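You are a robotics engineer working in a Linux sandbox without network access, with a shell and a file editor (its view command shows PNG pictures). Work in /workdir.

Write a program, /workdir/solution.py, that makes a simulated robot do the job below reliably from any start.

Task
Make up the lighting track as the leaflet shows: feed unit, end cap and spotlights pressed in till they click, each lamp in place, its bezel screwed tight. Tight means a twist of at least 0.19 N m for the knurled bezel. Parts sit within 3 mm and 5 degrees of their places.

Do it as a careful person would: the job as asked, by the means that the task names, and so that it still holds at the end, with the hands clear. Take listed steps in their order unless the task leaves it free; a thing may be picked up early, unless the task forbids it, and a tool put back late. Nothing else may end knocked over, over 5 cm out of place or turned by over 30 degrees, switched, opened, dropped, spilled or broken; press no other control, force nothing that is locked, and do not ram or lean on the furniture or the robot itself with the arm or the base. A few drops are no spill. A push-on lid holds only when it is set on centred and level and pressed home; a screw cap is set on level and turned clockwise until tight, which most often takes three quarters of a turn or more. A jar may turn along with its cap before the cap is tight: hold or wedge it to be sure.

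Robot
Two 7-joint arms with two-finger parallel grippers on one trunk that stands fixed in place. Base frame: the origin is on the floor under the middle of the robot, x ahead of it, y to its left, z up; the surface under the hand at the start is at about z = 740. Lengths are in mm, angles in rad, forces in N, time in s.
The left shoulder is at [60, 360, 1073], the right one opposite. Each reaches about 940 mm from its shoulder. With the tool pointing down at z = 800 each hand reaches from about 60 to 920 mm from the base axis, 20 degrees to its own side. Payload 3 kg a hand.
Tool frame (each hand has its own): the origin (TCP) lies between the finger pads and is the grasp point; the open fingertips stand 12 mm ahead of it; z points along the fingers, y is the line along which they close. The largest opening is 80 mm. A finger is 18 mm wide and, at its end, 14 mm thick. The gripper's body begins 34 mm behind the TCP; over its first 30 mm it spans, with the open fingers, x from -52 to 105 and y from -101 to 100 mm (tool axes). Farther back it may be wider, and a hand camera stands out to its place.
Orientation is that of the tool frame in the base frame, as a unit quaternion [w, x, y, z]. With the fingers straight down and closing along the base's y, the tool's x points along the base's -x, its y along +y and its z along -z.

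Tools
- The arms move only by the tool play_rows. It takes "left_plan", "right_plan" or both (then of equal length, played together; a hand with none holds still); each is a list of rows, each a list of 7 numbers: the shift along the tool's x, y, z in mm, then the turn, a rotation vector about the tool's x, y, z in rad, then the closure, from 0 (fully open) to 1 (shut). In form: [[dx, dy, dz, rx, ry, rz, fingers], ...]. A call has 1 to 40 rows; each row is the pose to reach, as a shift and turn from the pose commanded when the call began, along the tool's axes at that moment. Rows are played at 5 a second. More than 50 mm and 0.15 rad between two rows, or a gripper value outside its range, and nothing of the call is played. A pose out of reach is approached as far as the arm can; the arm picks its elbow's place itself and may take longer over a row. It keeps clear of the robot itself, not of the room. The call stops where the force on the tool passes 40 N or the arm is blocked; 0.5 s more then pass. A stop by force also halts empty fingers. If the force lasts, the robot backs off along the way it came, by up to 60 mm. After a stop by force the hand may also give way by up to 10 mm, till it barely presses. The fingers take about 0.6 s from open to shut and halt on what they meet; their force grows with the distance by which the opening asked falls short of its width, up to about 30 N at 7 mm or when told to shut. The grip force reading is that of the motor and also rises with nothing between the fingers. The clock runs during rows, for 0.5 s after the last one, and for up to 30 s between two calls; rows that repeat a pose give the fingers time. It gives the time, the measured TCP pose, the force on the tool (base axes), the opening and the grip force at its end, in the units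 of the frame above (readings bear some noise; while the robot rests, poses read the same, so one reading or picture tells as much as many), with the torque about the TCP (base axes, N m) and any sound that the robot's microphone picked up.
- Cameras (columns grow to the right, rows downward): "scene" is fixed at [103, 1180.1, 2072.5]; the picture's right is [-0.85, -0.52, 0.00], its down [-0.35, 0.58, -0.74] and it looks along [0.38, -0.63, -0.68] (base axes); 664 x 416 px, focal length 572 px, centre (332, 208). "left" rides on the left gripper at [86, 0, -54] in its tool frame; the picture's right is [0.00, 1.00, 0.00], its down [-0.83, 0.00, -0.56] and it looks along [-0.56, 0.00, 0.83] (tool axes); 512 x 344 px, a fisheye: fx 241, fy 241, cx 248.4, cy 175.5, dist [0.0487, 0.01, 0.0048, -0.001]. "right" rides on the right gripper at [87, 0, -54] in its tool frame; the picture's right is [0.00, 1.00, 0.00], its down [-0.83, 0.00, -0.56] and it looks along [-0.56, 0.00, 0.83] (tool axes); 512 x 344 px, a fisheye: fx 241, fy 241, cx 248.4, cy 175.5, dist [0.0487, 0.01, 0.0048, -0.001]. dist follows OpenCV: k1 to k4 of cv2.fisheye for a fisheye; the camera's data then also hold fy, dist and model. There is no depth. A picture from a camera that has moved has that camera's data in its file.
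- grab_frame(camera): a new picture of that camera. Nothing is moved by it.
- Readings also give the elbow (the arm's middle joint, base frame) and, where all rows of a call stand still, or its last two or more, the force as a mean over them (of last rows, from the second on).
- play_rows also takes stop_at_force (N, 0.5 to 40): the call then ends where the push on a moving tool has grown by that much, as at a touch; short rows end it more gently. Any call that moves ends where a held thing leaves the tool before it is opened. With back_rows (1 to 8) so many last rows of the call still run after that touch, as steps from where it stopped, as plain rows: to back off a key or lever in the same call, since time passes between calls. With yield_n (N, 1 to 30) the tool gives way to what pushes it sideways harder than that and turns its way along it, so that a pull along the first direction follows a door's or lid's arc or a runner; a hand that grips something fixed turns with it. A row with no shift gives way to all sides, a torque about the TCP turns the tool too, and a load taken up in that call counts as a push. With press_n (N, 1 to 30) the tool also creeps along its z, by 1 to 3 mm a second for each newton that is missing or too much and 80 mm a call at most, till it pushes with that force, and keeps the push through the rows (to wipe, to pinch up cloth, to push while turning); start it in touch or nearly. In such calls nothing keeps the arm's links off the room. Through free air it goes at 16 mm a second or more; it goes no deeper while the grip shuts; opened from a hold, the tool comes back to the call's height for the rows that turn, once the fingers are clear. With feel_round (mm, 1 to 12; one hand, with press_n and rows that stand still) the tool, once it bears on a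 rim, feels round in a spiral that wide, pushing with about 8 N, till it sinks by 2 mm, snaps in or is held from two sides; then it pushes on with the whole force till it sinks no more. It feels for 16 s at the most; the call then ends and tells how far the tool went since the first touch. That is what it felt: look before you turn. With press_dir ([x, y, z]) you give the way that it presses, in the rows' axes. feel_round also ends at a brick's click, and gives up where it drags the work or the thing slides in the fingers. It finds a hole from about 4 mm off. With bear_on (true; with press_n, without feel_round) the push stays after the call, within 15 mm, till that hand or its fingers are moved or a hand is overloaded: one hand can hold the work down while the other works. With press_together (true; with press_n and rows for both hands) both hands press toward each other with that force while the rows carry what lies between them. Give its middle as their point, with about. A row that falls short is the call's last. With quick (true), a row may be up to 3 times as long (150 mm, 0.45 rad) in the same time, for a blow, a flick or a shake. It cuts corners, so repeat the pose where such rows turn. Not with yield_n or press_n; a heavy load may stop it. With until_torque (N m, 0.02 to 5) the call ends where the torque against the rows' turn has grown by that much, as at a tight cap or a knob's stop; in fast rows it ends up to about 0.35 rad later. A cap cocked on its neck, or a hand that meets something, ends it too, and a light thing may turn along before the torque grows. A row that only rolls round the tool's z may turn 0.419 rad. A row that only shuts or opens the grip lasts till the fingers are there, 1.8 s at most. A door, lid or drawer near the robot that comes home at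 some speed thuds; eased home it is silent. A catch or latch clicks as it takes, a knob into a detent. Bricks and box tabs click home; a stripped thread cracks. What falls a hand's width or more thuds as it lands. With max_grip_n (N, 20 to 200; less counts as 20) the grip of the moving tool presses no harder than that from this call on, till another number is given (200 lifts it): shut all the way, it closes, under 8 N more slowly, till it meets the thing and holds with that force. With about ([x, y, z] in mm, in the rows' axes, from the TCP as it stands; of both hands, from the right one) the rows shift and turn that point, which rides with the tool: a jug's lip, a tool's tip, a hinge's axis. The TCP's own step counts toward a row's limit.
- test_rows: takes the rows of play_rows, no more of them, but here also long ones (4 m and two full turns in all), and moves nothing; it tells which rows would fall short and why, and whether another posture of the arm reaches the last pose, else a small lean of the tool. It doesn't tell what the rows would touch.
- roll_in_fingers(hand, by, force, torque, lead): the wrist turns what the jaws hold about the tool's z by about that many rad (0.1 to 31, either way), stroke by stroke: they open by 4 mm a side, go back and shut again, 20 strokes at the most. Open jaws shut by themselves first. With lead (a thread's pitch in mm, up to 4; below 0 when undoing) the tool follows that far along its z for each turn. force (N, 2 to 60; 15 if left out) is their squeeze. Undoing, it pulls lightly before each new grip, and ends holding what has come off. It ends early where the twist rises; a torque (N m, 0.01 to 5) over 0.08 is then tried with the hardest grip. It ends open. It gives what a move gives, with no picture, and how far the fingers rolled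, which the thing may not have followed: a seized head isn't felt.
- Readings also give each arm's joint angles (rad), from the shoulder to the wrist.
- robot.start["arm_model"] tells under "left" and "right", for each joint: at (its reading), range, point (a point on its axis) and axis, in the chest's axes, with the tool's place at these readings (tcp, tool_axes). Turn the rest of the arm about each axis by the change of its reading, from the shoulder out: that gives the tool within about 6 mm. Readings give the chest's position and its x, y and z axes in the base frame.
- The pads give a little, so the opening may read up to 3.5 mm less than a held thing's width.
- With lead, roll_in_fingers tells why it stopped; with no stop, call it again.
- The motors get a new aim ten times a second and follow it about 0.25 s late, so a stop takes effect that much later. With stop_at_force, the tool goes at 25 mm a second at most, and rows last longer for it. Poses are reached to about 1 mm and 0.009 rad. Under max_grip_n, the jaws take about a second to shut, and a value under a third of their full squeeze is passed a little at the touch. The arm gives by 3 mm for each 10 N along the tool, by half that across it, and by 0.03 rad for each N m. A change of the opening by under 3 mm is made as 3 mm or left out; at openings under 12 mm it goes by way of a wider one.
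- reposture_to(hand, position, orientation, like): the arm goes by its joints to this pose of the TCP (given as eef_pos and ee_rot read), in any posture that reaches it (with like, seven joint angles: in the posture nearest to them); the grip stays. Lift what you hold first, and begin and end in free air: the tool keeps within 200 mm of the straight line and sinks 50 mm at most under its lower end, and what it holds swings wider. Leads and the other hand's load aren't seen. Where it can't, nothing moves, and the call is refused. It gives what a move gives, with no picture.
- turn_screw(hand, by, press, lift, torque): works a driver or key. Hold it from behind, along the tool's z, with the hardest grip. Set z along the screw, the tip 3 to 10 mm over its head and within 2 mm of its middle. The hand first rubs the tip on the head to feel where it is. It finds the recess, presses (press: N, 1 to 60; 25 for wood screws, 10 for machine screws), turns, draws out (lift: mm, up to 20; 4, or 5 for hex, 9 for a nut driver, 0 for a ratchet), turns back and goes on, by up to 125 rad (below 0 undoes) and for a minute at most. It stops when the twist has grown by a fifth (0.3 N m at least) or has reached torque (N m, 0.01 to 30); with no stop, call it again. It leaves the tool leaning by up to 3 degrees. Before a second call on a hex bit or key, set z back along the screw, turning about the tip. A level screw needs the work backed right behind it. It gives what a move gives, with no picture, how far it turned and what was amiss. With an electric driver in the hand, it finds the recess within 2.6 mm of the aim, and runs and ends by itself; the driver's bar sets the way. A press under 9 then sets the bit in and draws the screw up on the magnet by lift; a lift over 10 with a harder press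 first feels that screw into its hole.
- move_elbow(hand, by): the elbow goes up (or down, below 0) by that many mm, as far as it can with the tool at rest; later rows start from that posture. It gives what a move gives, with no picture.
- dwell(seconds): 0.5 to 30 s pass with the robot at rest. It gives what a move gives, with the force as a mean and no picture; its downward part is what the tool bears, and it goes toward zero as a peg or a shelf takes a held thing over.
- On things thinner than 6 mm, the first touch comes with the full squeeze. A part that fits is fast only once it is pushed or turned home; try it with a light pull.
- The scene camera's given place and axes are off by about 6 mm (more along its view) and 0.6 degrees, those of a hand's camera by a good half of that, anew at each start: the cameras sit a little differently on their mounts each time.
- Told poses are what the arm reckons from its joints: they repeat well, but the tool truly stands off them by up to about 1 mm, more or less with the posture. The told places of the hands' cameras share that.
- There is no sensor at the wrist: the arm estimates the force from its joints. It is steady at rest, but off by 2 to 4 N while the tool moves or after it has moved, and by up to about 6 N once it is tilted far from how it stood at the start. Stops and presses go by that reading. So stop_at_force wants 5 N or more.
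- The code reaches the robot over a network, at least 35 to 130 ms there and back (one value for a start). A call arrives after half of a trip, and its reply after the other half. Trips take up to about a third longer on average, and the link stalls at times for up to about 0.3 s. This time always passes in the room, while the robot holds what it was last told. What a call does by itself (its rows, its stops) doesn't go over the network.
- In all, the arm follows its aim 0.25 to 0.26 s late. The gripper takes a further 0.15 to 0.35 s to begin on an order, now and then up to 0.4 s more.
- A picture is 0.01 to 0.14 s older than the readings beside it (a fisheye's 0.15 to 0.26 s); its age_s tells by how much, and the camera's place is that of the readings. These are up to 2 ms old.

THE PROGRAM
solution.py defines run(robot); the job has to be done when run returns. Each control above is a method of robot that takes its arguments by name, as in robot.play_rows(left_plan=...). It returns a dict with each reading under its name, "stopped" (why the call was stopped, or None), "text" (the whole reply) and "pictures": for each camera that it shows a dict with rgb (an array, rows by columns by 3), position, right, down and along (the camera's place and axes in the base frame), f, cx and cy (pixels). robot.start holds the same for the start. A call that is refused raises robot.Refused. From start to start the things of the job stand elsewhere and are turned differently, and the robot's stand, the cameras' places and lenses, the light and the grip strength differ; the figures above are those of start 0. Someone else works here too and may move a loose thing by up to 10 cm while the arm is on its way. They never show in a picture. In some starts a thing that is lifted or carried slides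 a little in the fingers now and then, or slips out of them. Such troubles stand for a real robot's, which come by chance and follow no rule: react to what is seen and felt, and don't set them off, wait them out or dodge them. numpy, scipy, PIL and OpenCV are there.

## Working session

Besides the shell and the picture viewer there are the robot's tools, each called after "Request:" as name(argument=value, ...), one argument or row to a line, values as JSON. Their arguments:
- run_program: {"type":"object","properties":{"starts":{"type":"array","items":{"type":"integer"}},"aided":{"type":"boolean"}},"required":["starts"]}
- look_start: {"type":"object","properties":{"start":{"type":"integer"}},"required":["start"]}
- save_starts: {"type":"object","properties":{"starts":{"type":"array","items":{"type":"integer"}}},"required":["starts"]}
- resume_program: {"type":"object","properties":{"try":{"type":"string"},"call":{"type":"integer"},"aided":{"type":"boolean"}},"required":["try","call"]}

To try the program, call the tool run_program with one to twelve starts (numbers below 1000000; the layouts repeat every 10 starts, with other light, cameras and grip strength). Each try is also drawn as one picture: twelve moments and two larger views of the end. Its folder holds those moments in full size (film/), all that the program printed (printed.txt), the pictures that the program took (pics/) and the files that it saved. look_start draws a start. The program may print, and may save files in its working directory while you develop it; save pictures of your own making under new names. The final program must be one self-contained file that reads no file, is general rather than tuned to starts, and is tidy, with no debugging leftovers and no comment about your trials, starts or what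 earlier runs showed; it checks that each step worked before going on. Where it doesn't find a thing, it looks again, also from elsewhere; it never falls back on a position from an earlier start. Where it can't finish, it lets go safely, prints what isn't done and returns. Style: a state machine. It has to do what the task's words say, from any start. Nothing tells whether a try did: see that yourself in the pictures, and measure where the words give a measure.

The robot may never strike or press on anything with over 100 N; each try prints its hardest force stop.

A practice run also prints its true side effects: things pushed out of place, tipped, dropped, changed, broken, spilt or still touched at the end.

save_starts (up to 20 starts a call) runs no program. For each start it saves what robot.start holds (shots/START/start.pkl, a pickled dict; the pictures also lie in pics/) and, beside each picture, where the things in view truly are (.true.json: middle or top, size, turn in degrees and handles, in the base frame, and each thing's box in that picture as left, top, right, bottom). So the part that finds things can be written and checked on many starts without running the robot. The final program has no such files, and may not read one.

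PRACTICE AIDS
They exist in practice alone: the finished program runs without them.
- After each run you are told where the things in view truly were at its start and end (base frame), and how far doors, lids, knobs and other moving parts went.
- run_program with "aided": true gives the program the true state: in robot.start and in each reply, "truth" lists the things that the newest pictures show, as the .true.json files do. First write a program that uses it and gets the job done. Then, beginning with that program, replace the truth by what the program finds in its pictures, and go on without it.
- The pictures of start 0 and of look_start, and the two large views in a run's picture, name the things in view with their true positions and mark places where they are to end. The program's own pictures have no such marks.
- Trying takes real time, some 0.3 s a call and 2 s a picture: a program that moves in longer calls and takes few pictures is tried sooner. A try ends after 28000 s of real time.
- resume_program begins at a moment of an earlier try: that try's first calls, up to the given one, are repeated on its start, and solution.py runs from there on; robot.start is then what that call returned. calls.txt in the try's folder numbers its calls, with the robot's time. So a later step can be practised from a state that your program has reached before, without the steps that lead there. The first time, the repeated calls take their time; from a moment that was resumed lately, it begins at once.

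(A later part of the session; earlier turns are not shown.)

```bash
cd /workdir; cat src/30_vision.py
```

```text
# ---------------------------------------------------------------------------- vision

ALIKE = {"white": ("white", "grey"), "grey": ("white", "grey", "black"), "black": ("black", "grey", "white", "gold", "wood")}
LENS_FIELD = 1.08                   # rad from its axis within which the fisheye gives a picture


def ramp(value, off, on):
    return np.clip((value - off) / (on - off), 0, 1)


def best_of(fits):
    """Of some (pose, score, ...) the one with the highest score."""
    return max(fits, key=lambda fit: fit[1], default=(None, 0.0))


def told_camera(picture):
    axes = np.array([picture["right"], picture["down"], picture["along"]], float).T
    return frame(picture["position"], Rotation.from_matrix(axes).as_matrix())


class View:
    """One picture of a hand camera, with the arm that took it."""

    def __init__(self, picture, arm):
        self.arm, self.tool, self.opening = arm, arm.pose, arm.opening
        self.told = told_camera(picture)
        self.focal = np.array([picture["f"], picture["fy"]])
        self.middle = np.array([picture["cx"], picture["cy"]])
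        self.bend = np.r_[np.asarray(picture["dist"], float)[::-1], 1.0]
        self.rgb = cv2.GaussianBlur(picture["rgb"].astype(np.float32), (0, 0), 0.6)
        self.size = np.array(self.rgb.shape[1::-1])
        grey = self.rgb.mean(2, keepdims=True)
        self.contrast = grey + 2 * cv2.GaussianBlur(self.rgb - grey, (0, 0), 0.8)
        self.colours = None

    # -- geometry

    @property
    def camera(self):
        return self.told @ self.arm.mount_error

    @property
    def eye(self):
        return self.camera[:3, 3]

    def project(self, points, camera=None):
        q = apply(inv(self.camera if camera is None else camera), points)
        radius = np.hypot(q[..., 0], q[..., 1]) + 1e-9
        angle = np.minimum(np.arctan2(radius, q[..., 2]), 1.5)
        return self.middle + self.focal * q[..., :2] * (angle * np.polyval(self.bend, angle ** 2) / radius)[..., None]

    def rays(self, pixels):
        q = (pixels - self.middle) / self.focal
        radius = norm(q, axis=1) + 1e-9
        table = np.linspace(0, 1.5, 300)
        angle = np.interp(radius, table * np.polyval(self.bend, table ** 2), table)
        return np.c_[q * (np.sin(angle) / radius)[:, None], np.cos(angle)] @ self.camera[:3, :3].T

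    def on_plane(self, pixels, z):
        rays = self.rays(pixels)
        return self.eye + rays * ((z - self.eye[2]) / np.minimum(rays[:, 2], -1e-3))[:, None]

    def covers(self, pixels, border=4):
        inside = ((pixels >= border) & (pixels < self.size - 1 - border)).all(-1)
        return inside & (norm((pixels - self.middle) / self.focal, axis=-1) < LENS_FIELD)

    def hand_depth(self, rays):
        return cast(PALM.solids[:1] + fingers(self.opening).solids, self.tool, self.eye, rays, 2.5)

    def shows(self, points, others=()):
        """Which points are in the picture and not behind the hand or other things."""
        rays = points - self.eye
        seen = self.covers(self.project(points)) & (self.hand_depth(rays) > 1)
        for thing in others:
            seen &= cast(thing.shape.solids, thing.pose, self.eye, rays, -0.3) > 0.995
        return seen

    def sample(self, image, pixels):
        """The image's values at the nearest pixels; 0 outside the picture."""
        at = np.clip(np.round(pixels).astype(int), 0, self.size - 1)
        return np.where(self.covers(pixels, 0), image[at[..., 1], at[..., 0]], 0)

    # -- colours

    def colour(self, name):
        """How well each pixel has a colour, from -1 to 1, judged against the table's wood."""
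        if self.colours is None:
            self.colours = self.sort_colours()
        return 2 * self.colours[name] - 1

    def sort_colours(self):
        pixels = grid(np.arange(0, self.size[0], 5), np.arange(0, self.size[1], 5))
        on_table = self.on_plane(pixels, TABLE)
        pixels = pixels[self.shows(on_table) & in_workspace(on_table, 70)]
        logs = np.log(cv2.GaussianBlur(self.rgb, (0, 0), 0.7) + 8)
        wood = logs[pixels[:, 1], pixels[:, 0]] if len(pixels) > 20 else logs[::5, ::5].reshape(-1, 3)
        warmth = wood[:, 0] - wood[:, 2]
        likely = (warmth > 0.22) & (warmth < 0.7)
        logs = logs - np.median(wood[likely] if likely.sum() > 20 else wood, 0)
        light, red, blue = logs.mean(2), logs[..., 0] - logs[..., 1], logs[..., 2] - logs[..., 1]
        tint = red + 0.25 * blue
        plain = ramp(np.abs(red + 0.5 * blue), 0.2, 0.12)
        neutral = ramp(blue, 0.07, 0.14) * plain
        return {"green": ramp(tint, -0.2, -0.4),
                "pink": ramp(tint, 0.12, 0.26) * ramp(blue, 0.0, 0.12),
                "orange": ramp(tint, 0.07, 0.14) * ramp(blue, -0.05, -0.2),
                "gold": ramp(blue, -0.1, -0.24) * ramp(np.abs(tint), 0.14, 0.08),
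                "white": neutral * ramp(light, -0.75, -0.4),
                "grey": neutral * ramp(light, -1.2, -0.9) * ramp(light, 0.35, 0.15),
                "black": np.maximum(neutral * ramp(light, -0.35, -0.55),
                                    ramp(light, -0.8, -1.1) * ramp(blue, -0.2, -0.05) * plain),
                "metal": ramp(blue, 0.04, 0.11) * plain,
                "wood": ramp(np.abs(blue), 0.16, 0.1) * ramp(np.abs(red), 0.14, 0.08) * ramp(light, -0.7, -0.5)}

    # -- edges

    def edges_of(self, shape, T, others):
        """The model's edge points that can be seen, with their pixels and the normals there."""
        edges = shape.edges(apply(inv(T), self.eye))
        points = apply(T, edges[:, :3])
        seen = self.shows(points, others) & (cast(shape.solids, T, self.eye, points - self.eye, -0.3) > 1)
        pixels = self.project(points[seen])
        along = self.project(apply(T, edges[seen, :3] + 0.5 * edges[seen, 3:])) - pixels
        along /= norm(along, axis=1, keepdims=True) + 1e-9
        return edges[seen, :3], pixels, along[:, ::-1] * [-1, 1]

    def nearest_edges(self, pixels, normals, reach):
        """The offset along each normal to the likeliest edge within reach, and its strength."""
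        steps = np.arange(-reach - 1, reach + 1.01, 0.5)
        spots = pixels[:, None] + steps[:, None] * normals[:, None]
        along = (normals[:, ::-1] * [-1, 1])[:, None]
        profile = np.mean([cv2.remap(self.contrast, (spots + k * along).astype(np.float32), None, cv2.INTER_CUBIC)
                           for k in (-1.5, 0, 1.5)], 0)
        slope = np.sqrt(((profile[:, 2:] - profile[:, :-2]) ** 2).mean(2))
        before, at, after = slope[:, :-2], slope[:, 1:-1], slope[:, 2:]
        offset = steps[2:-2] + 0.25 * (before - after) / np.minimum(before - 2 * at + after, -1e-9)
        strength = at * ((at >= before) & (at > after)) / (profile[:, 2:-2].mean(2) + 25)
        best = (np.minimum(strength, 0.2) * np.exp(-(steps[2:-2] / reach) ** 2)).argmax(1)
        rows = np.arange(len(pixels))
        return np.clip(offset[rows, best], -reach - 1, reach + 1), strength[rows, best]


def in_workspace(points, inset=0.0):
    low, high = np.array(WORKSPACE).T
    return ((points[..., :2] > low + inset) & (points[..., :2] < high - inset)).all(-1)


def nudged(T, pivot, axes, step):
    """T after a shift and a turn about a pivot, both given along some axes."""
    R = turn(*(axes @ step[3:6]))
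    return frame(pivot + axes @ step[:3] - R @ pivot, R) @ T


def fit_edges(views, shape, T, slack, others=(), reaches=(5, 3, 2, 2), axes=np.eye(3), pivot=None):
    """Lay a model's edges on those in the pictures.

    slack holds how far the pose may be off, as three shifts and three turns along axes.  Six
    more numbers also let the camera move on its mount.  Returns the pose, the share of its
    edges that the pictures bear out, and the camera's move.
    """
    slack = np.r_[slack, np.zeros(12 - len(slack))]
    free = np.nonzero(slack)[0]
    pivot = apply(T, shape.centre) if pivot is None else pivot
    step, support = np.zeros(12), 0.0

    def project(view, points, step):
        return view.project(apply(nudged(T, pivot, axes, step), points),
                            view.camera @ frame(step[6:9], turn(*step[9:])))

    for reach in reaches:
        slopes, gaps, strengths = [], [], []
        for view in views:
            points, _, normals = view.edges_of(shape, nudged(T, pivot, axes, step), others)
            if len(points):
                pixels = project(view, points, step)
                gap, strength = view.nearest_edges(pixels, normals, reach)
                slopes.append(np.stack([((project(view, points, step + 0.01 * slack * (np.arange(12) == k)) - pixels)
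                                         * normals).sum(1) / 0.01 for k in free], 1))
                gaps.append(gap)
                strengths.append(strength)
        if sum(map(len, gaps)) < 12:
            return T, 0.0, np.eye(4)
        slopes, gaps, strengths = np.vstack(slopes), np.concatenate(gaps), np.concatenate(strengths)
        change = np.zeros(len(free))
        for scale in np.array([1.0, 0.5, 0.3, 0.2, 0.2]) * reach:
            weight = ramp(strengths, 0.015, 0.1) / (1 + ((gaps - slopes @ change) / scale) ** 2)
            change = np.linalg.solve(slopes.T * weight @ slopes + np.eye(len(free)),
                                     slopes.T @ (weight * gaps) - step[free] / slack[free])
        step[free] += change * slack[free]
        support = np.mean(ramp(strengths, 0.015, 0.05) * ramp(np.abs(gaps - slopes @ change), 1.6, 0.8))
    return nudged(T, pivot, axes, step), support, frame(step[6:9], turn(*step[9:]))


def fit_held(view, shape, T):
    """The (pose, score) of a part between the pads that was gripped at T and may have slid or swung since."""
    axes, pivot = view.tool[:3, :3], view.tool[:3, 3]

    def amount_shown(pose):
        return 1 + len(np.unique(view.edges_of(shape, pose, ())[1] // 8, axis=0))

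    def fit(start, reaches, slid=True):
        slack = np.array((2.5, 0.7, 2.5, 0.01, 0.04, 0.05) if slid else (1.0, 0.5, 1.0, 0.005, 0.008, 0.02))
        slack[5] *= not shape.round
        pose, support, _ = fit_edges([view], shape, start, slack, (), reaches, axes, pivot)
        moved = norm(apply(pose, shape.centre) - apply(T, shape.centre)) + 25 * turn_between(shape, pose, T)
        return pose, support * ramp(amount_shown(pose) / expected, 0.1, 0.85) - slid * (0.08 + 0.001 * moved)

    expected = amount_shown(T)
    slides = np.vstack([grid([-8, -4, 0, 4, 8], [0], [-4, 0, 4, 8, 12], [0], np.arange(-2, 3) * 0.15, [0]),
                        grid([-3, 0, 3], [0], [0, 4], [0], [0], [] if shape.round else [-0.5, -0.25, 0.25, 0.5])])
    rough = sorted((fit(nudged(T, pivot, axes, slide), (6, 4)) for slide in slides), key=lambda each: -each[1])
    pose, score = best_of([fit(T, (6, 4, 3, 2, 2, 2), False)] + [fit(pose, (4, 3, 2, 2)) for pose, _ in rough[:10]])
    rounding = 0.3 if shape.round else 0.7          # by which the edges that face the camera stand back
    return shifted(pose, rounding * axes[:, 0]), score


def sweep(views, colour, inside, outside, places):
    """Of places (x, y, yaw) on the table, the pose where points inside have a colour and those outside don't."""
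    scores = np.zeros(len(places))
    cos, sin = np.cos(places[:, 2:]), np.sin(places[:, 2:])
    for view in views:
        pixels = grid(np.arange(view.size[1]), np.arange(view.size[0]))[:, ::-1]
        free = np.isinf(view.hand_depth(view.rays(pixels))).reshape(view.size[::-1])
        image = cv2.GaussianBlur(view.colour(colour) * free, (0, 0), 1.2)
        for points, sign in ((inside, 1), (outside, -1)):
            for x, y, z in points:
                at = np.c_[places[:, :1] + cos * x - sin * y, places[:, 1:2] + sin * x + cos * y, TABLE + z + 0 * cos]
                scores += sign * view.sample(image, view.project(at)) / len(points)
    x, y, yaw = places[scores.argmax()]
    return (x, y, yaw), scores.max() / 2 / len(views)


def around(place, span, step, swing, turn_step):
    shifts = np.arange(-span, span + 1e-6, step)
    return np.array(place) + grid(shifts, shifts, np.arange(-swing, swing + 1e-6, turn_step))


def on_table(place):
    return frame((place[0], place[1], TABLE), turn(z=place[2]))


def find_track(view):
    """The track's pose and the share of its edges that fit."""
    spots = grid(*[np.arange(a, b, 8.0) for a, b in WORKSPACE], [TABLE + TRACK_TOP])
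    spots = spots[view.sample(cv2.blur(view.colour("white"), (7, 7)), view.project(spots)) > -0.3]
    yaws = np.arange(0, np.pi, 0.07)
    places = np.c_[np.repeat(spots[:, :2], len(yaws), 0), np.tile(yaws, len(spots))]
    if not len(places):
        return None, 0.0
    inside = grid(np.linspace(-190, 190, 9), [-13, 13], [TRACK_TOP])
    outside = np.vstack([grid(np.linspace(-170, 170, 5), [-60, 60], [TRACK_TOP]), grid([-222, 222], [-8, 8], [TRACK_TOP])])
    place, _ = sweep([view], "white", inside, outside, places)
    fits = [fit_edges([view], TRACK, on_table(place) @ frame((along, across, 0), turn(z=flip)),
                      (15, 15, 3, 0, 0, 0.1), reaches=(6, 4, 3, 2))[:2]
            for flip in (0, np.pi) for along in (-10, 0, 10) for across in (-9, 0, 9)]
    return best_of(fits)


def find_leaflet(views):
    """The pose of the leaning sheet and how well it shows."""
    inside = grid(np.linspace(-198, 198, 7), [0], [10, 60, 150]) @ SHEET_LEAN.T
    outside = np.vstack([grid(np.linspace(-198, 198, 7), [-16], [0]), grid([-228, 228], [0], [10, 100, 150]) @ SHEET_LEAN.T])
    places = grid(np.arange(700, 1200, 14), np.arange(-400, 700, 16), np.arange(-0.8, 0.81, 0.08) - np.pi / 2)
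    place, _ = sweep(views, "white", inside, outside, places)
    place, score = sweep(views, "white", inside, outside, around(place, 24, 3, 0.1, 0.02))
    return on_table(place) @ frame(R=SHEET_LEAN), score


class Search:
    """Looks for one part in one picture.  Colour that other things explain counts only by doubt."""

    def __init__(self, view, part, others, doubt=0.0):
        self.view, self.shape, self.others, self.patch = view, part.shape, others, (None,)
        pixels = grid(np.arange(0, view.size[1], 2), np.arange(0, view.size[0], 2))[:, ::-1] + 0.5
        rays = view.rays(pixels)
        depth = np.where(view.covers(pixels, 0), view.hand_depth(rays), 0)
        alike = ~in_workspace(view.on_plane(pixels, TABLE))
        for thing in others:
            offset = thing.centre() - view.eye
            near = (rays @ offset) ** 2 > offset @ offset - (thing.shape.radius + 3) ** 2
            hit = cast(thing.shape.solids, thing.pose, view.eye, rays[near], 2.0)
            depth[near] = np.minimum(depth[near], hit)
            if thing.colour in ALIKE.get(part.colour, (part.colour,)):
                alike[near] |= np.isfinite(hit)

        def full_size(image):
            return image.reshape(-(-view.size[1] // 2), -1).repeat(2, 0).repeat(2, 1)[:view.size[1], :view.size[0]]

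        self.depth = full_size(depth)
        self.unexplained, self.fitting = (np.minimum(view.colour(part.colour), np.where(full_size(alike), most, 1))
                                          for most in (0.0, doubt))

    def seeds(self, z, count):
        """The points at height z where a patch of the part's colour is seen with the table around it."""
        view, step, radius = self.view, 4.0, self.shape.radius
        axes = [np.arange(a - 120, b + 120, step) for a, b in WORKSPACE]
        points = grid(*axes, [z])
        pixels = view.project(points)

        def spread(image, width):
            plan = view.sample(np.maximum(image, 0), pixels).reshape(len(axes[0]), -1).astype(np.float32)
            return cv2.GaussianBlur(plan, (0, 0), width / step).ravel()

        image = self.unexplained * (self.depth > 100)
        amount = ((spread(image, 0.4 * radius) - spread(image, 1.2 * radius)) * in_workspace(points)
                  * ramp(spread(view.colour("wood"), 1.2 * radius), 0.05, 0.25))
        found = []
        while len(found) < count and amount.max() > 0.1:
            found.append(points[amount.argmax()])
            amount[norm(points - found[-1], axis=1) < 1.2 * radius] = 0
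        return found

    def match(self, T, travel):
        """Slide the part's outline over the picture by up to travel.

        Returns scores of up to 1 for a square of pixels, the first of these and their spacing.
        """
        view, shape = self.view, self.shape
        centre = apply(T, shape.centre)
        middle, distance = view.project(centre), norm(centre - view.eye)
        nothing = np.zeros((1, 1)), middle, 1
        if not view.covers(middle, -30) or distance < shape.radius + 15:
            return nothing
        scale = view.focal[0] / distance
        stride = max(1, int(shape.radius * scale / 20))
        half, play = int(1.25 * shape.radius * scale / stride) + 4, int(np.ceil(travel * scale / stride))
        key = (*np.round(middle), stride, half, play)
        if self.patch[0] != key:
            steps = np.arange(-half - play, half + play + 1) * stride
            pixels = (np.round(middle) + grid(steps, steps)).reshape(len(steps), -1, 2)
            clear = view.sample(self.depth, pixels) > distance - 0.5 * shape.radius
            images = [(view.sample(image, pixels) * clear).astype(np.float32)
                      for image in (self.fitting, view.colour("metal"), self.unexplained)]
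            self.patch = key, images, view.rays(pixels[play:len(steps) - play, play:len(steps) - play].reshape(-1, 2))
        _, images, rays = self.patch
        depths = [cast(solids, T, view.eye, rays).reshape(2 * half + 1, -1)
                  for solids in (shape.solids[:shape.coloured], shape.solids[shape.coloured:])]
        whole = np.isfinite(np.minimum(*depths)).astype(np.uint8)
        coloured = whole * (depths[0] <= depths[1])
        grey = (whole - coloured) * (T[2, 2] < 0.9)         # that of an upright part may be in a slot
        if not (coloured + grey).any():
            return nothing
        rim = cv2.dilate(whole, np.ones((3, 3), np.uint8), iterations=max(2, int(5 * scale / stride))) - whole
        area = (coloured + grey).sum()
        scores = sum(cv2.matchTemplate(image, template.astype(np.float32), cv2.TM_CCORR) / 2
                     for image, template in zip(images, (coloured / area, grey / area, rim / -float(rim.sum()))))
        return scores, middle - play * stride, stride

    def slide(self, T, travel):
        """The pose after the best level shift of up to travel, and its score."""
        scores, first, stride = self.match(T, travel)
        pixel = first + stride * np.array(np.unravel_index(scores.argmax(), scores.shape))
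        centre = apply(T, self.shape.centre)
        return shifted(T, self.view.on_plane(pixel[None], centre[2])[0] - centre), float(scores.max())

    def judge(self, T, travel=12.0):
        """Refine a guess at a resting part; the pose and a score of up to 1."""
        T, _ = self.slide(T, travel)
        slack = (6, 6, 0, 0, 0, 0 if self.shape.round and abs(T[2, 2]) > 0.9 else 0.15)
        T, support, _ = fit_edges([self.view], self.shape, T, slack, self.others, reaches=(4, 3, 2, 2))
        return T, 0.6 * self.slide(T, 0)[1] + 0.4 * support

    def best(self, rests):
        """The best (pose, score) over all seeds and over rests, which are poses above x = y = 0."""
        guesses = []
        heights = np.array([apply(rest, self.shape.centre)[2] for rest in rests])
        for seed in self.seeds(np.median(heights), 4):
            for rest, height in zip(rests, heights):
                place = self.view.on_plane(self.view.project(seed)[None], height)[0]
                guesses.append(self.slide(shifted(rest, place - apply(rest, self.shape.centre)), 0.7 * self.shape.radius))
        guesses.sort(key=lambda guess: -guess[1])
        fits = [self.judge(T, 8) for T, score in guesses[:8] if score > max(0.15, guesses[0][1] - 0.15)]
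        return best_of(fits)


def upright_rests(shape):
    """The poses in which a part is supplied."""
    height = {FEED: BLOCK_TOP, BODY: BLOCK_TOP, CAP: 15.0}.get(shape, 0.0)
    yaws = [0.0] if shape.round else np.arange(0, 2 * np.pi if shape is CAP else np.pi, np.pi / 12)
    return [frame((0, 0, TABLE + height), turn(z=yaw)) for yaw in yaws]


def orientations(shape):
    """Rotations that cover all the ways in which a part can lie."""
    rotations = []
    for tilt in np.linspace(0, np.pi, 11):
        for way in np.linspace(0, 2 * np.pi, 1 + int(20 * np.sin(tilt)), endpoint=False):
            rotations += [turn(z=way) @ turn(x=tilt) @ turn(z=spin) for spin in np.arange(0, 2 * np.pi / shape.spins, np.pi / 6)]
    return rotations


class Sighting:
    """Finds how a part lies, whichever way that is, from pictures that were taken from several sides."""

    def __init__(self, views, part, others):
        self.views, self.shape, self.others = views, part.shape, others
        self.searches = [Search(view, part, others, 0.6) for view in views]

    def blob(self, near):
        """The point round a place where all pictures show a patch of the part's colour."""
        span = np.arange(-60, 61, 4.0)
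        points = grid(near[0] + span, near[1] + span, np.arange(TABLE + 12, TABLE + 165, 4.0))
        amounts = []
        for search in self.searches:
            view = search.view
            width = 0.3 * self.shape.radius * view.focal[0] / norm(near - view.eye)
            image = np.maximum(search.unexplained * (search.depth > 100), 0).astype(np.float32)
            amounts.append(view.sample(cv2.GaussianBlur(image, (0, 0), width), view.project(points)))
        return points[(np.mean(np.sqrt(amounts), 0) - norm(points[:, :2] - near[:2], axis=1) / 400).argmax()]

    def place(self, rotations, centre, travel):
        """For each rotation the (pose, score) of the best place round a centre, best first."""
        span = np.linspace(-travel, travel, 19 if travel > 10 else 11)
        points = centre + grid(span, span, span)
        pixels = [view.project(points) for view in self.views]
        results = []
        for R in rotations:
            T = frame(centre - R @ self.shape.centre, R)
            total = -0.02 * np.maximum(0, TABLE - lowest(self.shape, T) + centre[2] - points[:, 2])
            for search, at in zip(self.searches, pixels):
                scores, first, stride = search.match(T, 1.5 * travel)
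                index = np.clip(np.round((at - first) / stride).astype(int), 0, len(scores) - 1)
                total += scores[index[:, 0], index[:, 1]] / len(pixels)
            results.append((shifted(T, points[total.argmax()] - centre), total.max()))
        return sorted(results, key=lambda result: -result[1])

    def refine(self, T):
        """The pose after fitting outline and edges, and a score of up to 1."""
        shape = self.shape
        for step in (0.16, 0.08):
            turns = grid([-step, 0, step], [-step, 0, step], [0] if shape.round else [-step, 0, step])
            T = self.place([T[:3, :3] @ turn(*each) for each in turns], apply(T, shape.centre), 7)[0][0]
        slack = (4, 4, 4, 0.1, 0.1, 0 if shape.round else 0.1)
        T, support, _ = fit_edges(self.views, shape, T, slack, self.others, (4, 3, 2, 2), T[:3, :3])
        outline = np.mean([search.slide(T, 0)[1] for search in self.searches])
        return T, 0.6 * outline + 0.4 * support - 0.1 * ramp(self.overlap(T), 3, 12)

    def overlap(self, T):
        """How deep the part, but for its tongue, would be in other things."""
        skin = apply(T, self.shape.skin[self.shape.skin[:, 2] >= 0])
        return -min(thing.shape.distance(thing.pose, skin).min() for thing in self.others)

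    def best(self, near, likely=()):
        """The best (pose, score) round a place; likely poses are tried in any case."""
        shape, guesses = self.shape, []
        for T, _ in self.place(orientations(shape), self.blob(near), 0.65 * shape.radius)[:200]:
            if len(guesses) < 10 and all(turn_between(shape, T, other) > 0.5 for other in guesses) and self.overlap(T) < 12:
                guesses.append(T)
        fits = [self.refine(T) for T in guesses + [T for T in likely if norm(T[:2, 3] - near[:2]) < 100]]
        if fits:
            T = best_of(fits)[0]
            fits += [self.refine(nudged(T, apply(T, shape.centre), T[:3, :3], np.r_[0, 0, 0, np.pi * axis])) for axis in np.eye(3)]
        return best_of(fits)
```

```bash
cd /workdir; cat src/40_motion.py
```

```text
# ---------------------------------------------------------------------------- the arms

FULL_OPENING = 80.0
WRIST_BACK, WRIST_ASIDE, WRIST_RADIUS = 207.0, 88.0, 70.0     # the wrist joint, seen from the TCP
HAND_RADIUS = 230.0                                           # round the point between the two, with a margin
LONGEST_REACH = 713.0                                         # from the shoulder to the wrist
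TOUCH = 6.0


class Setback(Exception):
    """A step that did not work."""


def attitude(yaw, lean=(0.0, 0.0)):
    """The tool's axes when it is turned about the vertical and then leant about the base's x and y."""
    return turn(*lean) @ turn(z=yaw) @ DOWN


def tilt_of(T):
    return np.arccos(np.clip(-T[..., 2, 2], -1, 1))


class Arm:
    def __init__(self, robot, side):
        self.robot, self.side, self.reading = robot, side, robot.start
        model = robot.start["arm_model"][side]
        self.shoulder = np.add(robot.start["chest position"], model["point"][0])
        self.roll_range = np.sort(np.sign(model["axis"][-1][2]) * np.array(model["range"][-1]))
        self.lens = inv(self.pose) @ told_camera(robot.start["pictures"][side])
        self.mount_error = np.eye(4)
        self.closure = 0.0
        self.parked = False
        self.home = frame((400, 1.45 * self.shoulder[1], 1060), DOWN)
        self.sounds = []

    # -- readings

    def read(self, name):
        return self.reading[f"{self.side}_{name}"]

    @property
    def pose(self):
        return frame(self.read("eef_pos"), Rotation.from_quat(np.roll(self.read("ee_rot"), -1)).as_matrix())

    @property
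    def opening(self):
        return self.read("gripper_width")

    def look(self):
        return View(self.robot.grab_frame(camera=self.side)["pictures"][self.side], self)

    # -- what the arm can do; these take one tool pose or a stack of them

    def wrist(self, T):
        """Where the wrist joint is."""
        along = T[..., :3, 2]
        flange = T[..., :3, 3] - WRIST_BACK * along
        out = flange - self.shoulder
        out = out - along * (out * along).sum(-1, keepdims=True)
        return flange - WRIST_ASIDE * out / norm(out, axis=-1, keepdims=True)

    def bearing(self, T):
        out = T[..., :2, 3] - self.shoulder[:2]
        return np.arctan2(out[..., 1], out[..., 0])

    def roll(self, T):
        """About how far the last joint is turned."""
        yaw = np.arctan2(-T[..., 1, 0] - T[..., 0, 1], T[..., 1, 1] - T[..., 0, 0])
        return wrap(yaw - self.bearing(T) - self.roll_range.mean()) + self.roll_range.mean()

    def strain(self, T):
        """How awkward a pose is; inf where it is out of reach."""
        reach, roll, tilt = norm(self.wrist(T) - self.shoulder, axis=-1), self.roll(T), tilt_of(T)
        possible = ((reach < LONGEST_REACH) & (reach > 250) & (tilt < 1.1)
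                    & (roll > self.roll_range[0] + 0.25) & (roll < self.roll_range[1] - 0.25))
        stretch = 0.3 * ramp(LONGEST_REACH - reach, 28, 5) + 0.5 * ramp(LONGEST_REACH - reach, 5, 0)
        return np.where(possible, tilt + tilt ** 2 + 0.1 * np.abs(roll) + stretch, np.inf)

    def aimed(self, target, distance, roll=0.0, lean=0.0):
        """A tool pose from which the camera looks at a target, leant outward by more if it has to; or None."""
        bearing = self.bearing(frame(target))
        for angle in np.arange(lean, 0.9, 0.1):
            R = turn(z=bearing) @ turn(y=-angle) @ turn(z=roll) @ DOWN
            T = frame(target - R @ apply(self.lens, (0, 0, distance)), R)
            if np.isfinite(self.strain(T)):
                return T
        return None

    def glide(self, A, B, stride=40.0):
        """Poses that ease from A to B without winding the last joint past its stops."""
        ends = []
        for T in (A, B):
            axis = np.cross(-UP, T[:3, 2])[:2]
            ends.append(np.r_[T[:3, 3], self.bearing(T) + self.roll(T), axis * tilt_of(T) / (norm(axis) + 1e-12)])
        change = ends[1] - ends[0]
        count = int(np.ceil(1.5 * max(norm(change[:3]) / stride, (abs(change[3]) + norm(change[4:])) / 0.12, 1e-3)))
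        share = np.arange(1, count + 1) / count
        return [frame(p[:3], attitude(p[3], p[4:])) for p in ends[0] + np.outer(share ** 2 * (3 - 2 * share), change)]

    # -- moves

    def command(self, name, **arguments):
        try:
            self.reading = getattr(self.robot, name)(**arguments)
        except self.robot.Refused as refusal:
            raise Setback(f"the robot refused a move ({refusal})") from refusal
        self.sounds += [line for line in self.reading["text"].splitlines() if line.startswith("heard")]
        if "left the tool" in (self.reading["stopped"] or ""):
            raise Setback("it has slipped out of the fingers")
        return self.reading["stopped"]

    def heard(self, sound):
        return any(sound in line for line in self.sounds)

    def rows(self, poses):
        steps = inv(self.pose) @ np.array(poses)
        return {f"{self.side}_plan": [np.r_[step[:3, 3], turn_vector(step[:3, :3]), self.closure].tolist() for step in steps]}

    def short_rows(self, poses):
        """The numbers, from 1, of the poses that the arm would not reach if it went through them."""
        with suppress(self.robot.Refused):
            found = re.search(r"fall short: rows? ([\d, ]+)", self.robot.test_rows(**self.rows(poses))["text"])
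            if found:
                return [int(number) for number in re.findall(r"\d+", found[1])]
        return []

    def play(self, poses, **options):
        """One call with a row for each pose; returns why it stopped early, if it did."""
        return self.command("play_rows", **self.rows(poses), **options)

    def follow(self, poses):
        """Go through free air, in as many calls as it takes."""
        poses = list(poses) + [poses[-1]]
        while poses:
            count = 1
            while count < min(len(poses), 40) and angle_between(self.pose, poses[count]) < 2.0:
                count += 1
            stopped = self.play(poses[:count])
            if stopped:
                raise Setback(f"the {self.side} arm was stopped ({stopped})")
            poses = poses[count:]

    def move(self, T, stride=40.0):
        self.follow(self.glide(self.pose, T, stride))

    def settle(self, T, point=(0.0, 0.0, 0.0)):
        """Go to a pose, and work off by how much a point of the tool frame is left beside its place."""
        for _ in range(3):
            self.move(T, 15.0)
            if norm((apply(self.pose, point) - apply(T, point))[:2]) < 0.6:
                break

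    def lower(self, T, force=TOUCH, stride=2.0):
        """Go slowly to a pose below, stopping at a touch that is felt twice; how much too high it ends."""
        for _ in range(4):
            start = self.pose
            count = int(np.clip(np.ceil(norm(T[:3, 3] - start[:3, 3]) / stride), 1, 38))
            step = turn_vector(start[:3, :3].T @ T[:3, :3])
            poses = [frame(start[:3, 3] + share * (T[:3, 3] - start[:3, 3]), start[:3, :3] @ turn(*share * step))
                     for share in np.arange(1, count + 1) / count]
            if not self.play(poses + poses[-1:], stop_at_force=force) or start[2, 3] - self.pose[2, 3] < 1.5:
                break
        return self.pose[2, 3] - T[2, 3]

    def push(self, by, force):
        """Go up by that much, or down if below 0, till the push has grown by force; True if it has."""
        count = int(abs(by) / 1.5) + 1
        return bool(self.play([lifted(self.pose, by * k / count) for k in range(1, count + 1)], stop_at_force=force))

    def press(self, poses, force, **options):
        """Go through some poses while pushing down."""
        self.play(poses, press_n=force, press_dir=(-self.pose[2, :3]).tolist(), **options)

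    def twist(self, by, torque, lead):
        """Turn what is between the fingers; how far they went, and whether the torque stopped them."""
        stopped = self.command("roll_in_fingers", hand=self.side, by=by, force=30.0, torque=torque, lead=lead)
        return float(re.search(r"fingers rolled: -?([\d.]+)", self.reading["text"])[1]), "torque" in (stopped or "")

    def set_opening(self, opening, move=True):
        self.closure = float(np.clip(1 - opening / FULL_OPENING, 0, 1))
        if move:
            self.play([self.pose] * 3)
```

```bash
cd /workdir; cat src/50_planning.py
```

```text
# ---------------------------------------------------------------------------- planning

HOVER = 70.0                        # height over a grasp from which the hand looks at the part
LOWEST_LOOK = 930.0                 # height of the TCP above which it clears a part that lies anywhere
PLAY = 16.0                         # how much wider than a part the fingers open
RELAY_COST = 1.5                    # of a stop on the table

# The ways that the hand may face on a part.
ACROSS = [turn(z=way) for way in (0, np.pi)]
LENGTHWISE = [turn(z=np.pi / 2) @ way for way in ACROSS]
ENDWISE = [turn(x=np.pi / 2) @ way for way in ACROSS]
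FLATS, ALL_ROUND = ([turn(z=2 * np.pi * k / count) for k in range(count)] for count in (6, 48))

# How parts are taken: the ways, the width between the pads, the best point for the TCP, the
# stretch (sideways, upward) from there that the pads can bear on, and a cost.
HOLDS = {FEED: [(ACROSS, 35.4, (0, 0, 18), (-15, 15), (-15, 9), 0.0),
                (FLATS, 17.5, (0, 0, 44), (0, 0), (-14, -2), 0.2),          # the nut of its cable gland
                (LENGTHWISE, 73.4, (0, 0, 18), (-15, 15), (-15, 9), 0.5),
                (LENGTHWISE, 17.5, (0, 0, 44), (0, 0), (-14, 2), 0.9)],
         BODY: [(ALL_ROUND, 52.0, (0, 0, 81), (0, 0), (-18, 9), 0.0)],
         CAP: [(ACROSS, 35.4, (4, 0, 14), (-14, 14), (-13, -2), 0.0),
               (LENGTHWISE, 30.6, (4, 0, 14), (-16, 16), (-13, -2), 0.0)],
         LAMP: [(ACROSS[:1], 38.0, (0, 0, 26), (0, 0), (-26, 5), 0.0),
                (ENDWISE, 31.6, (0, -6, 15.8), (-10, 10), (-16, 9), 0.5)],
         BEZEL: [(ACROSS[:1], 56.0, (0, 0, 18), (0, 0), (-18, 10), 0.0),
                 (ENDWISE, 28.7, (0, -27, 14.3), (-8, 8), (-3, 0), 0.5)]}
# The axes that may point up when a part is set down on the table, each with a cost for how easily it then moves.
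RESTS = {FEED: [((0, 0, 1), 0.0), ((0, 1, 0), 0.0)],
         BODY: [((0, 0, 1), 0.7), ((0, 1, 0), 0.0), ((0.3, 0.954, 0), 0.1), ((-0.3, 0.954, 0), 0.1)],
         CAP: [(up, 0.0) for up in ((0, 0, 1), (0, 1, 0), (0, -1, 0), (-1, 0, 0), (0, 0, -1))],
         LAMP: [((0, 0, 1), 0.0), ((1, 0, 0), 0.5), ((0, 0, -1), 0.0)],
         BEZEL: [((0, 0, 1), 0.0), ((1, 0, 0), 0.5), ((0, 0, -1), 0.0)]}


def pad_cost(under, full):
    """The cost of a pad's bearing on a face whose points are given in the tool frame; inf if it is too little."""
    borne = (np.abs(under[:, 0]) < 7.5) & (under[:, 2] > -5) & (under[:, 2] < FINGERTIP - 1.5)
    extent = np.ptp(full[borne], axis=0) if borne.any() else np.zeros(3)
    return 0.5 * ramp(extent.sum(), 11 + 0.3 * np.ptp(full[:, 0]), 4) if extent.max() >= 4 else np.inf


@lru_cache(maxsize=None)
def grips(shape):
    """Tool poses on a part, in its own frame, with their widths and costs.

    For each pitch of the hand these are the best grip and some that give up part of it to keep
    the hand farther back or aside.
    """
    found = []
    shifts = grid(np.arange(-5, 6), [0], np.arange(-13, 5)) * (4.0 if shape is BODY else 2.5)
    pulls = grid([0, 0.035, 0.15])[:, None] * grid([-1, 0, 1], [0], [-1])
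    for ways, width, point, sides, heights, cost in HOLDS[shape]:
        face = grid(np.arange(sides[0], sides[1] + 1, 2), [0], np.arange(heights[0], heights[1] + 1))
        for pitch in np.arange(-40, 40) * np.pi / 40:
            R = turn(y=pitch) @ DOWN
            costs = np.array([cost + 0.02 * norm(shift) + pad_cost((face - shift) @ R, face) for shift in shifts])
            for best in np.unique((costs - pulls @ (shifts @ R).T).argmin(-1)):
                found += [(frame(point, way) @ frame(shifts[best], R), width, costs[best]) for way in ways]
    return tuple(map(np.array, zip(*found)))


@lru_cache(maxsize=None)
def grip_fits(shape, k):
    """Whether in grip k nothing but the pads touches the part."""
    tools, widths, _ = grips(shape)
    return all(gap_between(solid, tools[k], shape, np.eye(4)) > 1.5 for solid in (PALM, fingers(round(widths[k] + 5))))


def upset(up):
    """By how many quarter turns a part is from upright, given the z of its own z."""
    return int(round(np.arccos(np.clip(up, -1, 1)) / (np.pi / 2)))


def resting(shape, R, spot):
    """The pose with these axes at which a shape touches the table, its middle over a spot."""
    T = frame(spot - R @ shape.centre, R)
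    return lifted(T, TABLE - lowest(shape, T))


def spread(width):
    return np.minimum(width + PLAY, FULL_OPENING)


def backed_off(tool, by):
    """A tool pose after a move that is as upward as it can be without brushing what is between the fingers."""
    way = UP - tool[2, 1] * tool[:3, 1]
    return shifted(tool, by * way / norm(way))


@dataclass
class Plan:
    arm: Arm
    grip: np.ndarray                # the tool's pose in the part's frame
    width: float
    goal: np.ndarray                # where the part is let go
    final: bool                     # True for its seat, False for a stop on the table
    cost: float


def over_table(arm, tools, openings):
    """The hand's distance from the table.  That of the fingers counts tenfold, for they may come close."""
    palm = (tools[..., 2, :3] @ PALM.hull.T).min(-1)
    tips = np.minimum(FINGERTIP * tools[..., 2, 2], 0) - 9 * np.abs(tools[..., 2, 0]) - (openings / 2 + 14) * np.abs(tools[..., 2, 1])
    height = tools[..., 2, 3] - TABLE
    return np.min([height + palm, 10 * (height + tips - 0.5), arm.wrist(tools)[..., 2] - WRIST_RADIUS - TABLE], 0)


def hand_gap(arm, tool, opening, things, supports=(), least=2.0):
    """The hand's distance from things and the table, or anything under least.  The fingers may come close to supports."""
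    gap, wrist = over_table(arm, tool, opening), arm.wrist(tool)[None]
    for thing in sorted(things, key=lambda thing: norm(thing.centre() - tool[:3, 3])):
        if gap < least:
            break
        if norm(thing.centre() - (tool[:3, 3] + wrist[0]) / 2) > thing.shape.radius + HAND_RADIUS:
            continue
        gap = min(gap, gap_between(PALM, tool, thing.shape, thing.pose),
                  gap_between(fingers(round(opening)), tool, thing.shape, thing.pose) * (10 if thing in supports else 1),
                  thing.shape.bounds.distance(apply(inv(thing.pose), wrist))[0] - WRIST_RADIUS)
    return gap


class Scene:
    """What is known to stand where."""

    def __init__(self):
        self.track = Thing("track", TRACK, "grey", done=True)
        self.leaflet = Thing("leaflet", SHEET, "white")
        self.block = Thing("block", BLOCK, "wood")
        self.parts = leaflet_parts(self.track)

    def things(self, *but):
        return [thing for thing in [self.track, self.leaflet, self.block] + self.parts
                if thing.pose is not None and thing not in but]

    def place_block(self):
        """The block is where the parts stand that are supplied in it."""
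        standing = [part.pose for part in self.parts if part.shape in (FEED, BODY) and part.pose is not None]
        if standing:
            slots = np.array([apply(inv(standing[0]), pose[:3, 3]) for pose in standing])
            middle = apply(standing[0], (slots.min(0) + slots.max(0)) / 2)
            self.block.pose = frame((*middle[:2], TABLE), standing[0][:3, :3])

    def with_spotlights(self, *but):
        """The things as they will stand once the spotlights are on the track."""
        bodies = [part for part in self.parts if part.shape is BODY and not part.done]
        return self.things(*but, *bodies) + [replace(body, pose=lifted(body.seat(), 15)) for body in bodies]

    def free_spots(self, part, count):
        """Bare places on the robot's side of the track, the handiest first."""
        spots = grid(np.arange(500, 700, 20.0), np.arange(-300, 600, 20.0), [TABLE + 15])
        room = np.min([thing.shape.distance(thing.pose, spots) for thing in self.things(part)], 0) - part.shape.radius
        costs = (norm(spots - part.seat()[:3, 3], axis=1) + norm(spots - part.centre(), axis=1)) / 300 + 2 * ramp(room, 90, 40)
        costs[room < 40] = np.inf
        found = []
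        while len(found) < count and np.isfinite(costs.min()):
            found.append(spots[costs.argmin()])
            costs[norm(spots - found[-1], axis=1) < 55] = np.inf
        return found

    def path(self, arm, target, load=None, hold=None):
        """Poses from where the hand is to a target: straight if that is clear, else up, across and down."""
        things, start = self.things(load), arm.pose
        stride = 30.0 if load else 42.0

        def clear(tool):
            gaps = [hand_gap(arm, tool, arm.opening if load else FULL_OPENING * (1 - arm.closure), things, least=18)]
            if load:
                gaps += [gap_between(load.shape, tool @ hold, thing.shape, thing.pose) for thing in things]
                gaps.append(lowest(load.shape, tool @ hold) - TABLE - 25)
            return min(gaps) > 18

        def headroom(tool):
            return min(gap_between(load.shape, lifted(tool, by) @ hold, thing.shape, thing.pose, 3.0)
                       for by in (22, 40, 60) for thing in things)

        poses = arm.glide(start, target, stride)
        if all(map(clear, [start] + poses)):
            return poses
        aside = []
        if load and headroom(start) < 0:
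            aside = arm.glide(start, max((shifted(start, edge[:3]) for edge in circle(15, 3, 12)), key=headroom), 8.0)
            start = aside[-1]
        for height in np.arange(min(start[2, 3], target[2, 3]) + 10, 1090, 15):
            A, B = (lifted(T, max(0, height - T[2, 3])) for T in (start, target))
            poses = arm.glide(A, B, stride)
            if all(map(clear, [A, B] + poses)):
                return aside + arm.glide(start, A, stride) + poses + arm.glide(B, target, 20.0)
        raise Setback("there is no clear way")


class Station:
    """A place where a part is taken or let go, in one of some poses.

    An option is an arm with a grip.  Its cost counts reach alone until it has been checked.
    """

    def __init__(self, arms, part, poses, things, supports=(), fee=0.0, extras=0.0):
        self.arms, self.part, self.poses = arms, part, np.array(poses)
        self.things, self.supports, self.fee = things, supports, fee
        self.tools, self.widths, _ = grips(part.shape)
        self.strains = np.vstack([self.reach(arm) + extras for arm in arms])
        self.costs = self.strains.min(1)
        self.numbers = np.nonzero(self.costs < np.inf)[0]
        self.chosen = {}                # the best pose for each option that has been checked

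    def reach(self, arm):
        """How awkward each grip (rows) is at each pose (columns)."""
        usable = self.tools[:, :3, 2] @ self.poses[:, 2, :3].T < -0.45
        rows, columns = np.nonzero(usable)
        tools = self.poses[columns] @ self.tools[rows]
        costs = arm.strain(tools) + 0.01 * arm.strain(lifted(tools, 110))
        for bad in self.part.bad_tools:
            costs += 1.5 * ((norm(tools[:, :3, :3] - bad[:3, :3], axis=(1, 2)) < 0.5)
                            & (norm(tools[:, :3, 3] - bad[:3, 3], axis=1) < 40))
        strains = np.full(usable.shape, np.inf, np.float32)
        strains[usable] = np.where(over_table(arm, tools, spread(self.widths[rows])) > 2, costs, np.inf)
        return strains

    def option(self, number):
        side, k = divmod(number, len(self.tools))
        return self.arms[side], k

    def check(self, number):
        """Add the cost of the open hand's nearness to things, here and just above; False if that is done already."""
        if number in self.chosen:
            return False
        arm, k = self.option(number)
        self.costs[number], self.chosen[number] = np.inf, None
        for strain, pose in sorted(zip(self.strains[number], self.poses), key=lambda pair: pair[0]):
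            if strain >= self.costs[number]:
                break
            tool, opening = pose @ self.tools[k], spread(self.widths[k])
            gap = hand_gap(arm, tool, opening, self.things, self.supports)
            if gap > 2:
                gap = min(gap, hand_gap(arm, backed_off(tool, 25), opening, self.things, self.supports))
            cost = strain + 2 * ramp(gap, 14, 2) ** 2
            if gap > 2 and cost < self.costs[number]:
                self.costs[number], self.chosen[number] = cost, pose
        return True


class Planner:
    """Finds the cheapest route of a part to its seat, with stops on the table where it needs another grasp."""

    def __init__(self, scene, arms, part, things=None):
        self.scene, self.arms, self.part = scene, arms, part
        shape, now = part.shape, scene.things(part)
        tools, _, costs = grips(shape)
        self.costs = np.tile(costs, len(arms)).astype(np.float32)
        later = scene.with_spotlights(part) if shape.round else now
        self.all_things = list({*now, *later})
        if shape.round:
            poses, goals = alike_poses(shape, part.pose), alike_poses(shape, lifted(part.seat(), 8))
            extras = np.where(tilt_of(tools) < 0.01, 0, np.inf)[:, None]
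        else:
            poses, goals = [part.pose], alike_poses(shape, part.seat())
            extras = np.array([shape.spins > 1 and part.pose[2, 2] > 0.9 and goal[:3, 0] @ part.pose[:3, 0] < -0.5
                               for goal in goals]) * 2.0
        self.start = Station(arms, part, poses, things or now, [scene.block])
        self.seat = Station(arms, part, goals, later, [part.host, part.needs], extras=extras)
        self.stops = []

    def table_stops(self):
        """Places on the table where the part is no more upset than now; at a pinch it is put down as it lies."""
        part, along = self.part, self.scene.track.pose[:3, :3]
        for up, fee in RESTS[part.shape] + [(part.pose[2, :3], 1.0)] * part.tumbled:
            level = upset(up[2])
            R = along @ Rotation.align_vectors([UP], [up])[0].as_matrix()
            yaws = np.arange(12) * np.pi / 6 if level == 1 or (level and not part.shape.round) else [0.0]
            spots = self.scene.free_spots(part, 4 if level else 8) if level <= upset(part.pose[2, 2]) else []
            for rank, spot in enumerate(spots):
                for yaw in yaws:
                    poses = alike_poses(part.shape, resting(part.shape, turn(z=yaw) @ R, spot))
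                    yield Station(self.arms, part, poses, self.all_things, fee=RELAY_COST + fee + 0.05 * rank)

    def route(self, relayed, count):
        """What looks cheapest so far: its cost, and for each of its legs the best few (from, to, option)."""
        direct = self.costs + self.seat.costs           # from holding the part on to the end
        relay, stops = np.full(len(direct), np.inf), np.zeros(len(direct), int)
        for index, stop in list(enumerate(self.stops)) * 2:
            numbers = stop.numbers
            costs = stop.costs[numbers]
            onward = (costs + np.minimum(direct[numbers], relay[numbers])).min(initial=np.inf)
            costs = self.costs[numbers] + costs + stop.fee + onward
            better = costs < relay[numbers]
            relay[numbers[better]], stops[numbers[better]] = costs[better], index
        totals, legs, here = [], [], self.start
        while here is not self.seat:
            last = (direct <= relay) & (bool(totals) or not relayed)
            costs = here.costs + np.where(last, direct, relay)
            totals.append(costs.min())
            leg = [(here, self.seat if last[number] else self.stops[stops[number]], number)
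                   for number in np.argsort(costs, kind="stable")[:count] if costs[number] < np.inf]
            legs, here = legs + leg, leg[0][1] if leg else self.seat
        return totals[0], legs

    def check(self, legs):
        """Check the options of some legs, those at the stops last; False if there is nothing new."""
        misfits = [number for here, _, number in legs if not grip_fits(self.part.shape, here.option(number)[1])]
        self.costs[misfits] = np.inf
        ends = [(station, number) for *stations, number in legs for station in stations if number not in misfits]
        return (any([station.check(number) for station, number in ends if station in (self.start, self.seat)])
                or bool(misfits) or any([station.check(number) for station, number in ends]))

    def solve(self, limit, relayed):
        """Check what looks cheapest till it stays so; its first leg, or None if it is over the limit."""
        for count in itertools.count(4, 2):
            cost, legs = self.route(relayed, min(count, 60))
            if cost >= limit:
                return None
            if not self.check(legs):
                break
        _, goal, number = legs[0]
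        arm, k = goal.option(number)
        turned = inv(self.part.pose) @ self.start.chosen[number]
        return Plan(arm, turned @ goal.tools[k], goal.widths[k], goal.chosen[number] @ inv(turned), goal is self.seat, cost)

    def best(self, limit=np.inf, relayed=False):
        """The first leg of the best route that costs less than a limit and, if relayed, has a stop; or None."""
        plan = self.solve(min(limit, RELAY_COST + 0.3), relayed)
        if not plan:
            self.stops = list(self.table_stops())
        return plan or self.solve(limit, relayed)


def early_plan(scene, arms, part):
    """A relay for a part that the spotlights will be in the way of; or None."""
    if part.pose is None or (part.reachable_at is not None and norm(part.reachable_at - part.centre()) < 10):
        return None
    plan, later = None, Planner(scene, arms, part, scene.with_spotlights(part)).best()
    if not later or later.cost > RELAY_COST + 0.9:
        plan = Planner(scene, arms, part).best(later.cost - 0.6 if later else np.inf, relayed=True)
    if not plan:
        part.reachable_at = part.centre()
    return plan


def way_down(scene, arm, part, hold, skip):
    """A plan that sets a held part down as it now hangs, on a bare spot; some spots are skipped."""
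    held = replace(part, pose=arm.pose @ hold)
    goals = [resting(part.shape, held.pose[:3, :3], spot) for spot in scene.free_spots(held, 12)]
    goals = [goal for goal in goals if np.isfinite(arm.strain(goal @ inv(hold)))
             and min(gap_between(PALM, goal @ inv(hold), thing.shape, thing.pose) for thing in scene.things()) > 10]
    if not goals:
        raise Setback("there is no place to set it down")
    return Plan(arm, inv(hold), arm.opening, goals[skip % len(goals)], False, 0.0)
```

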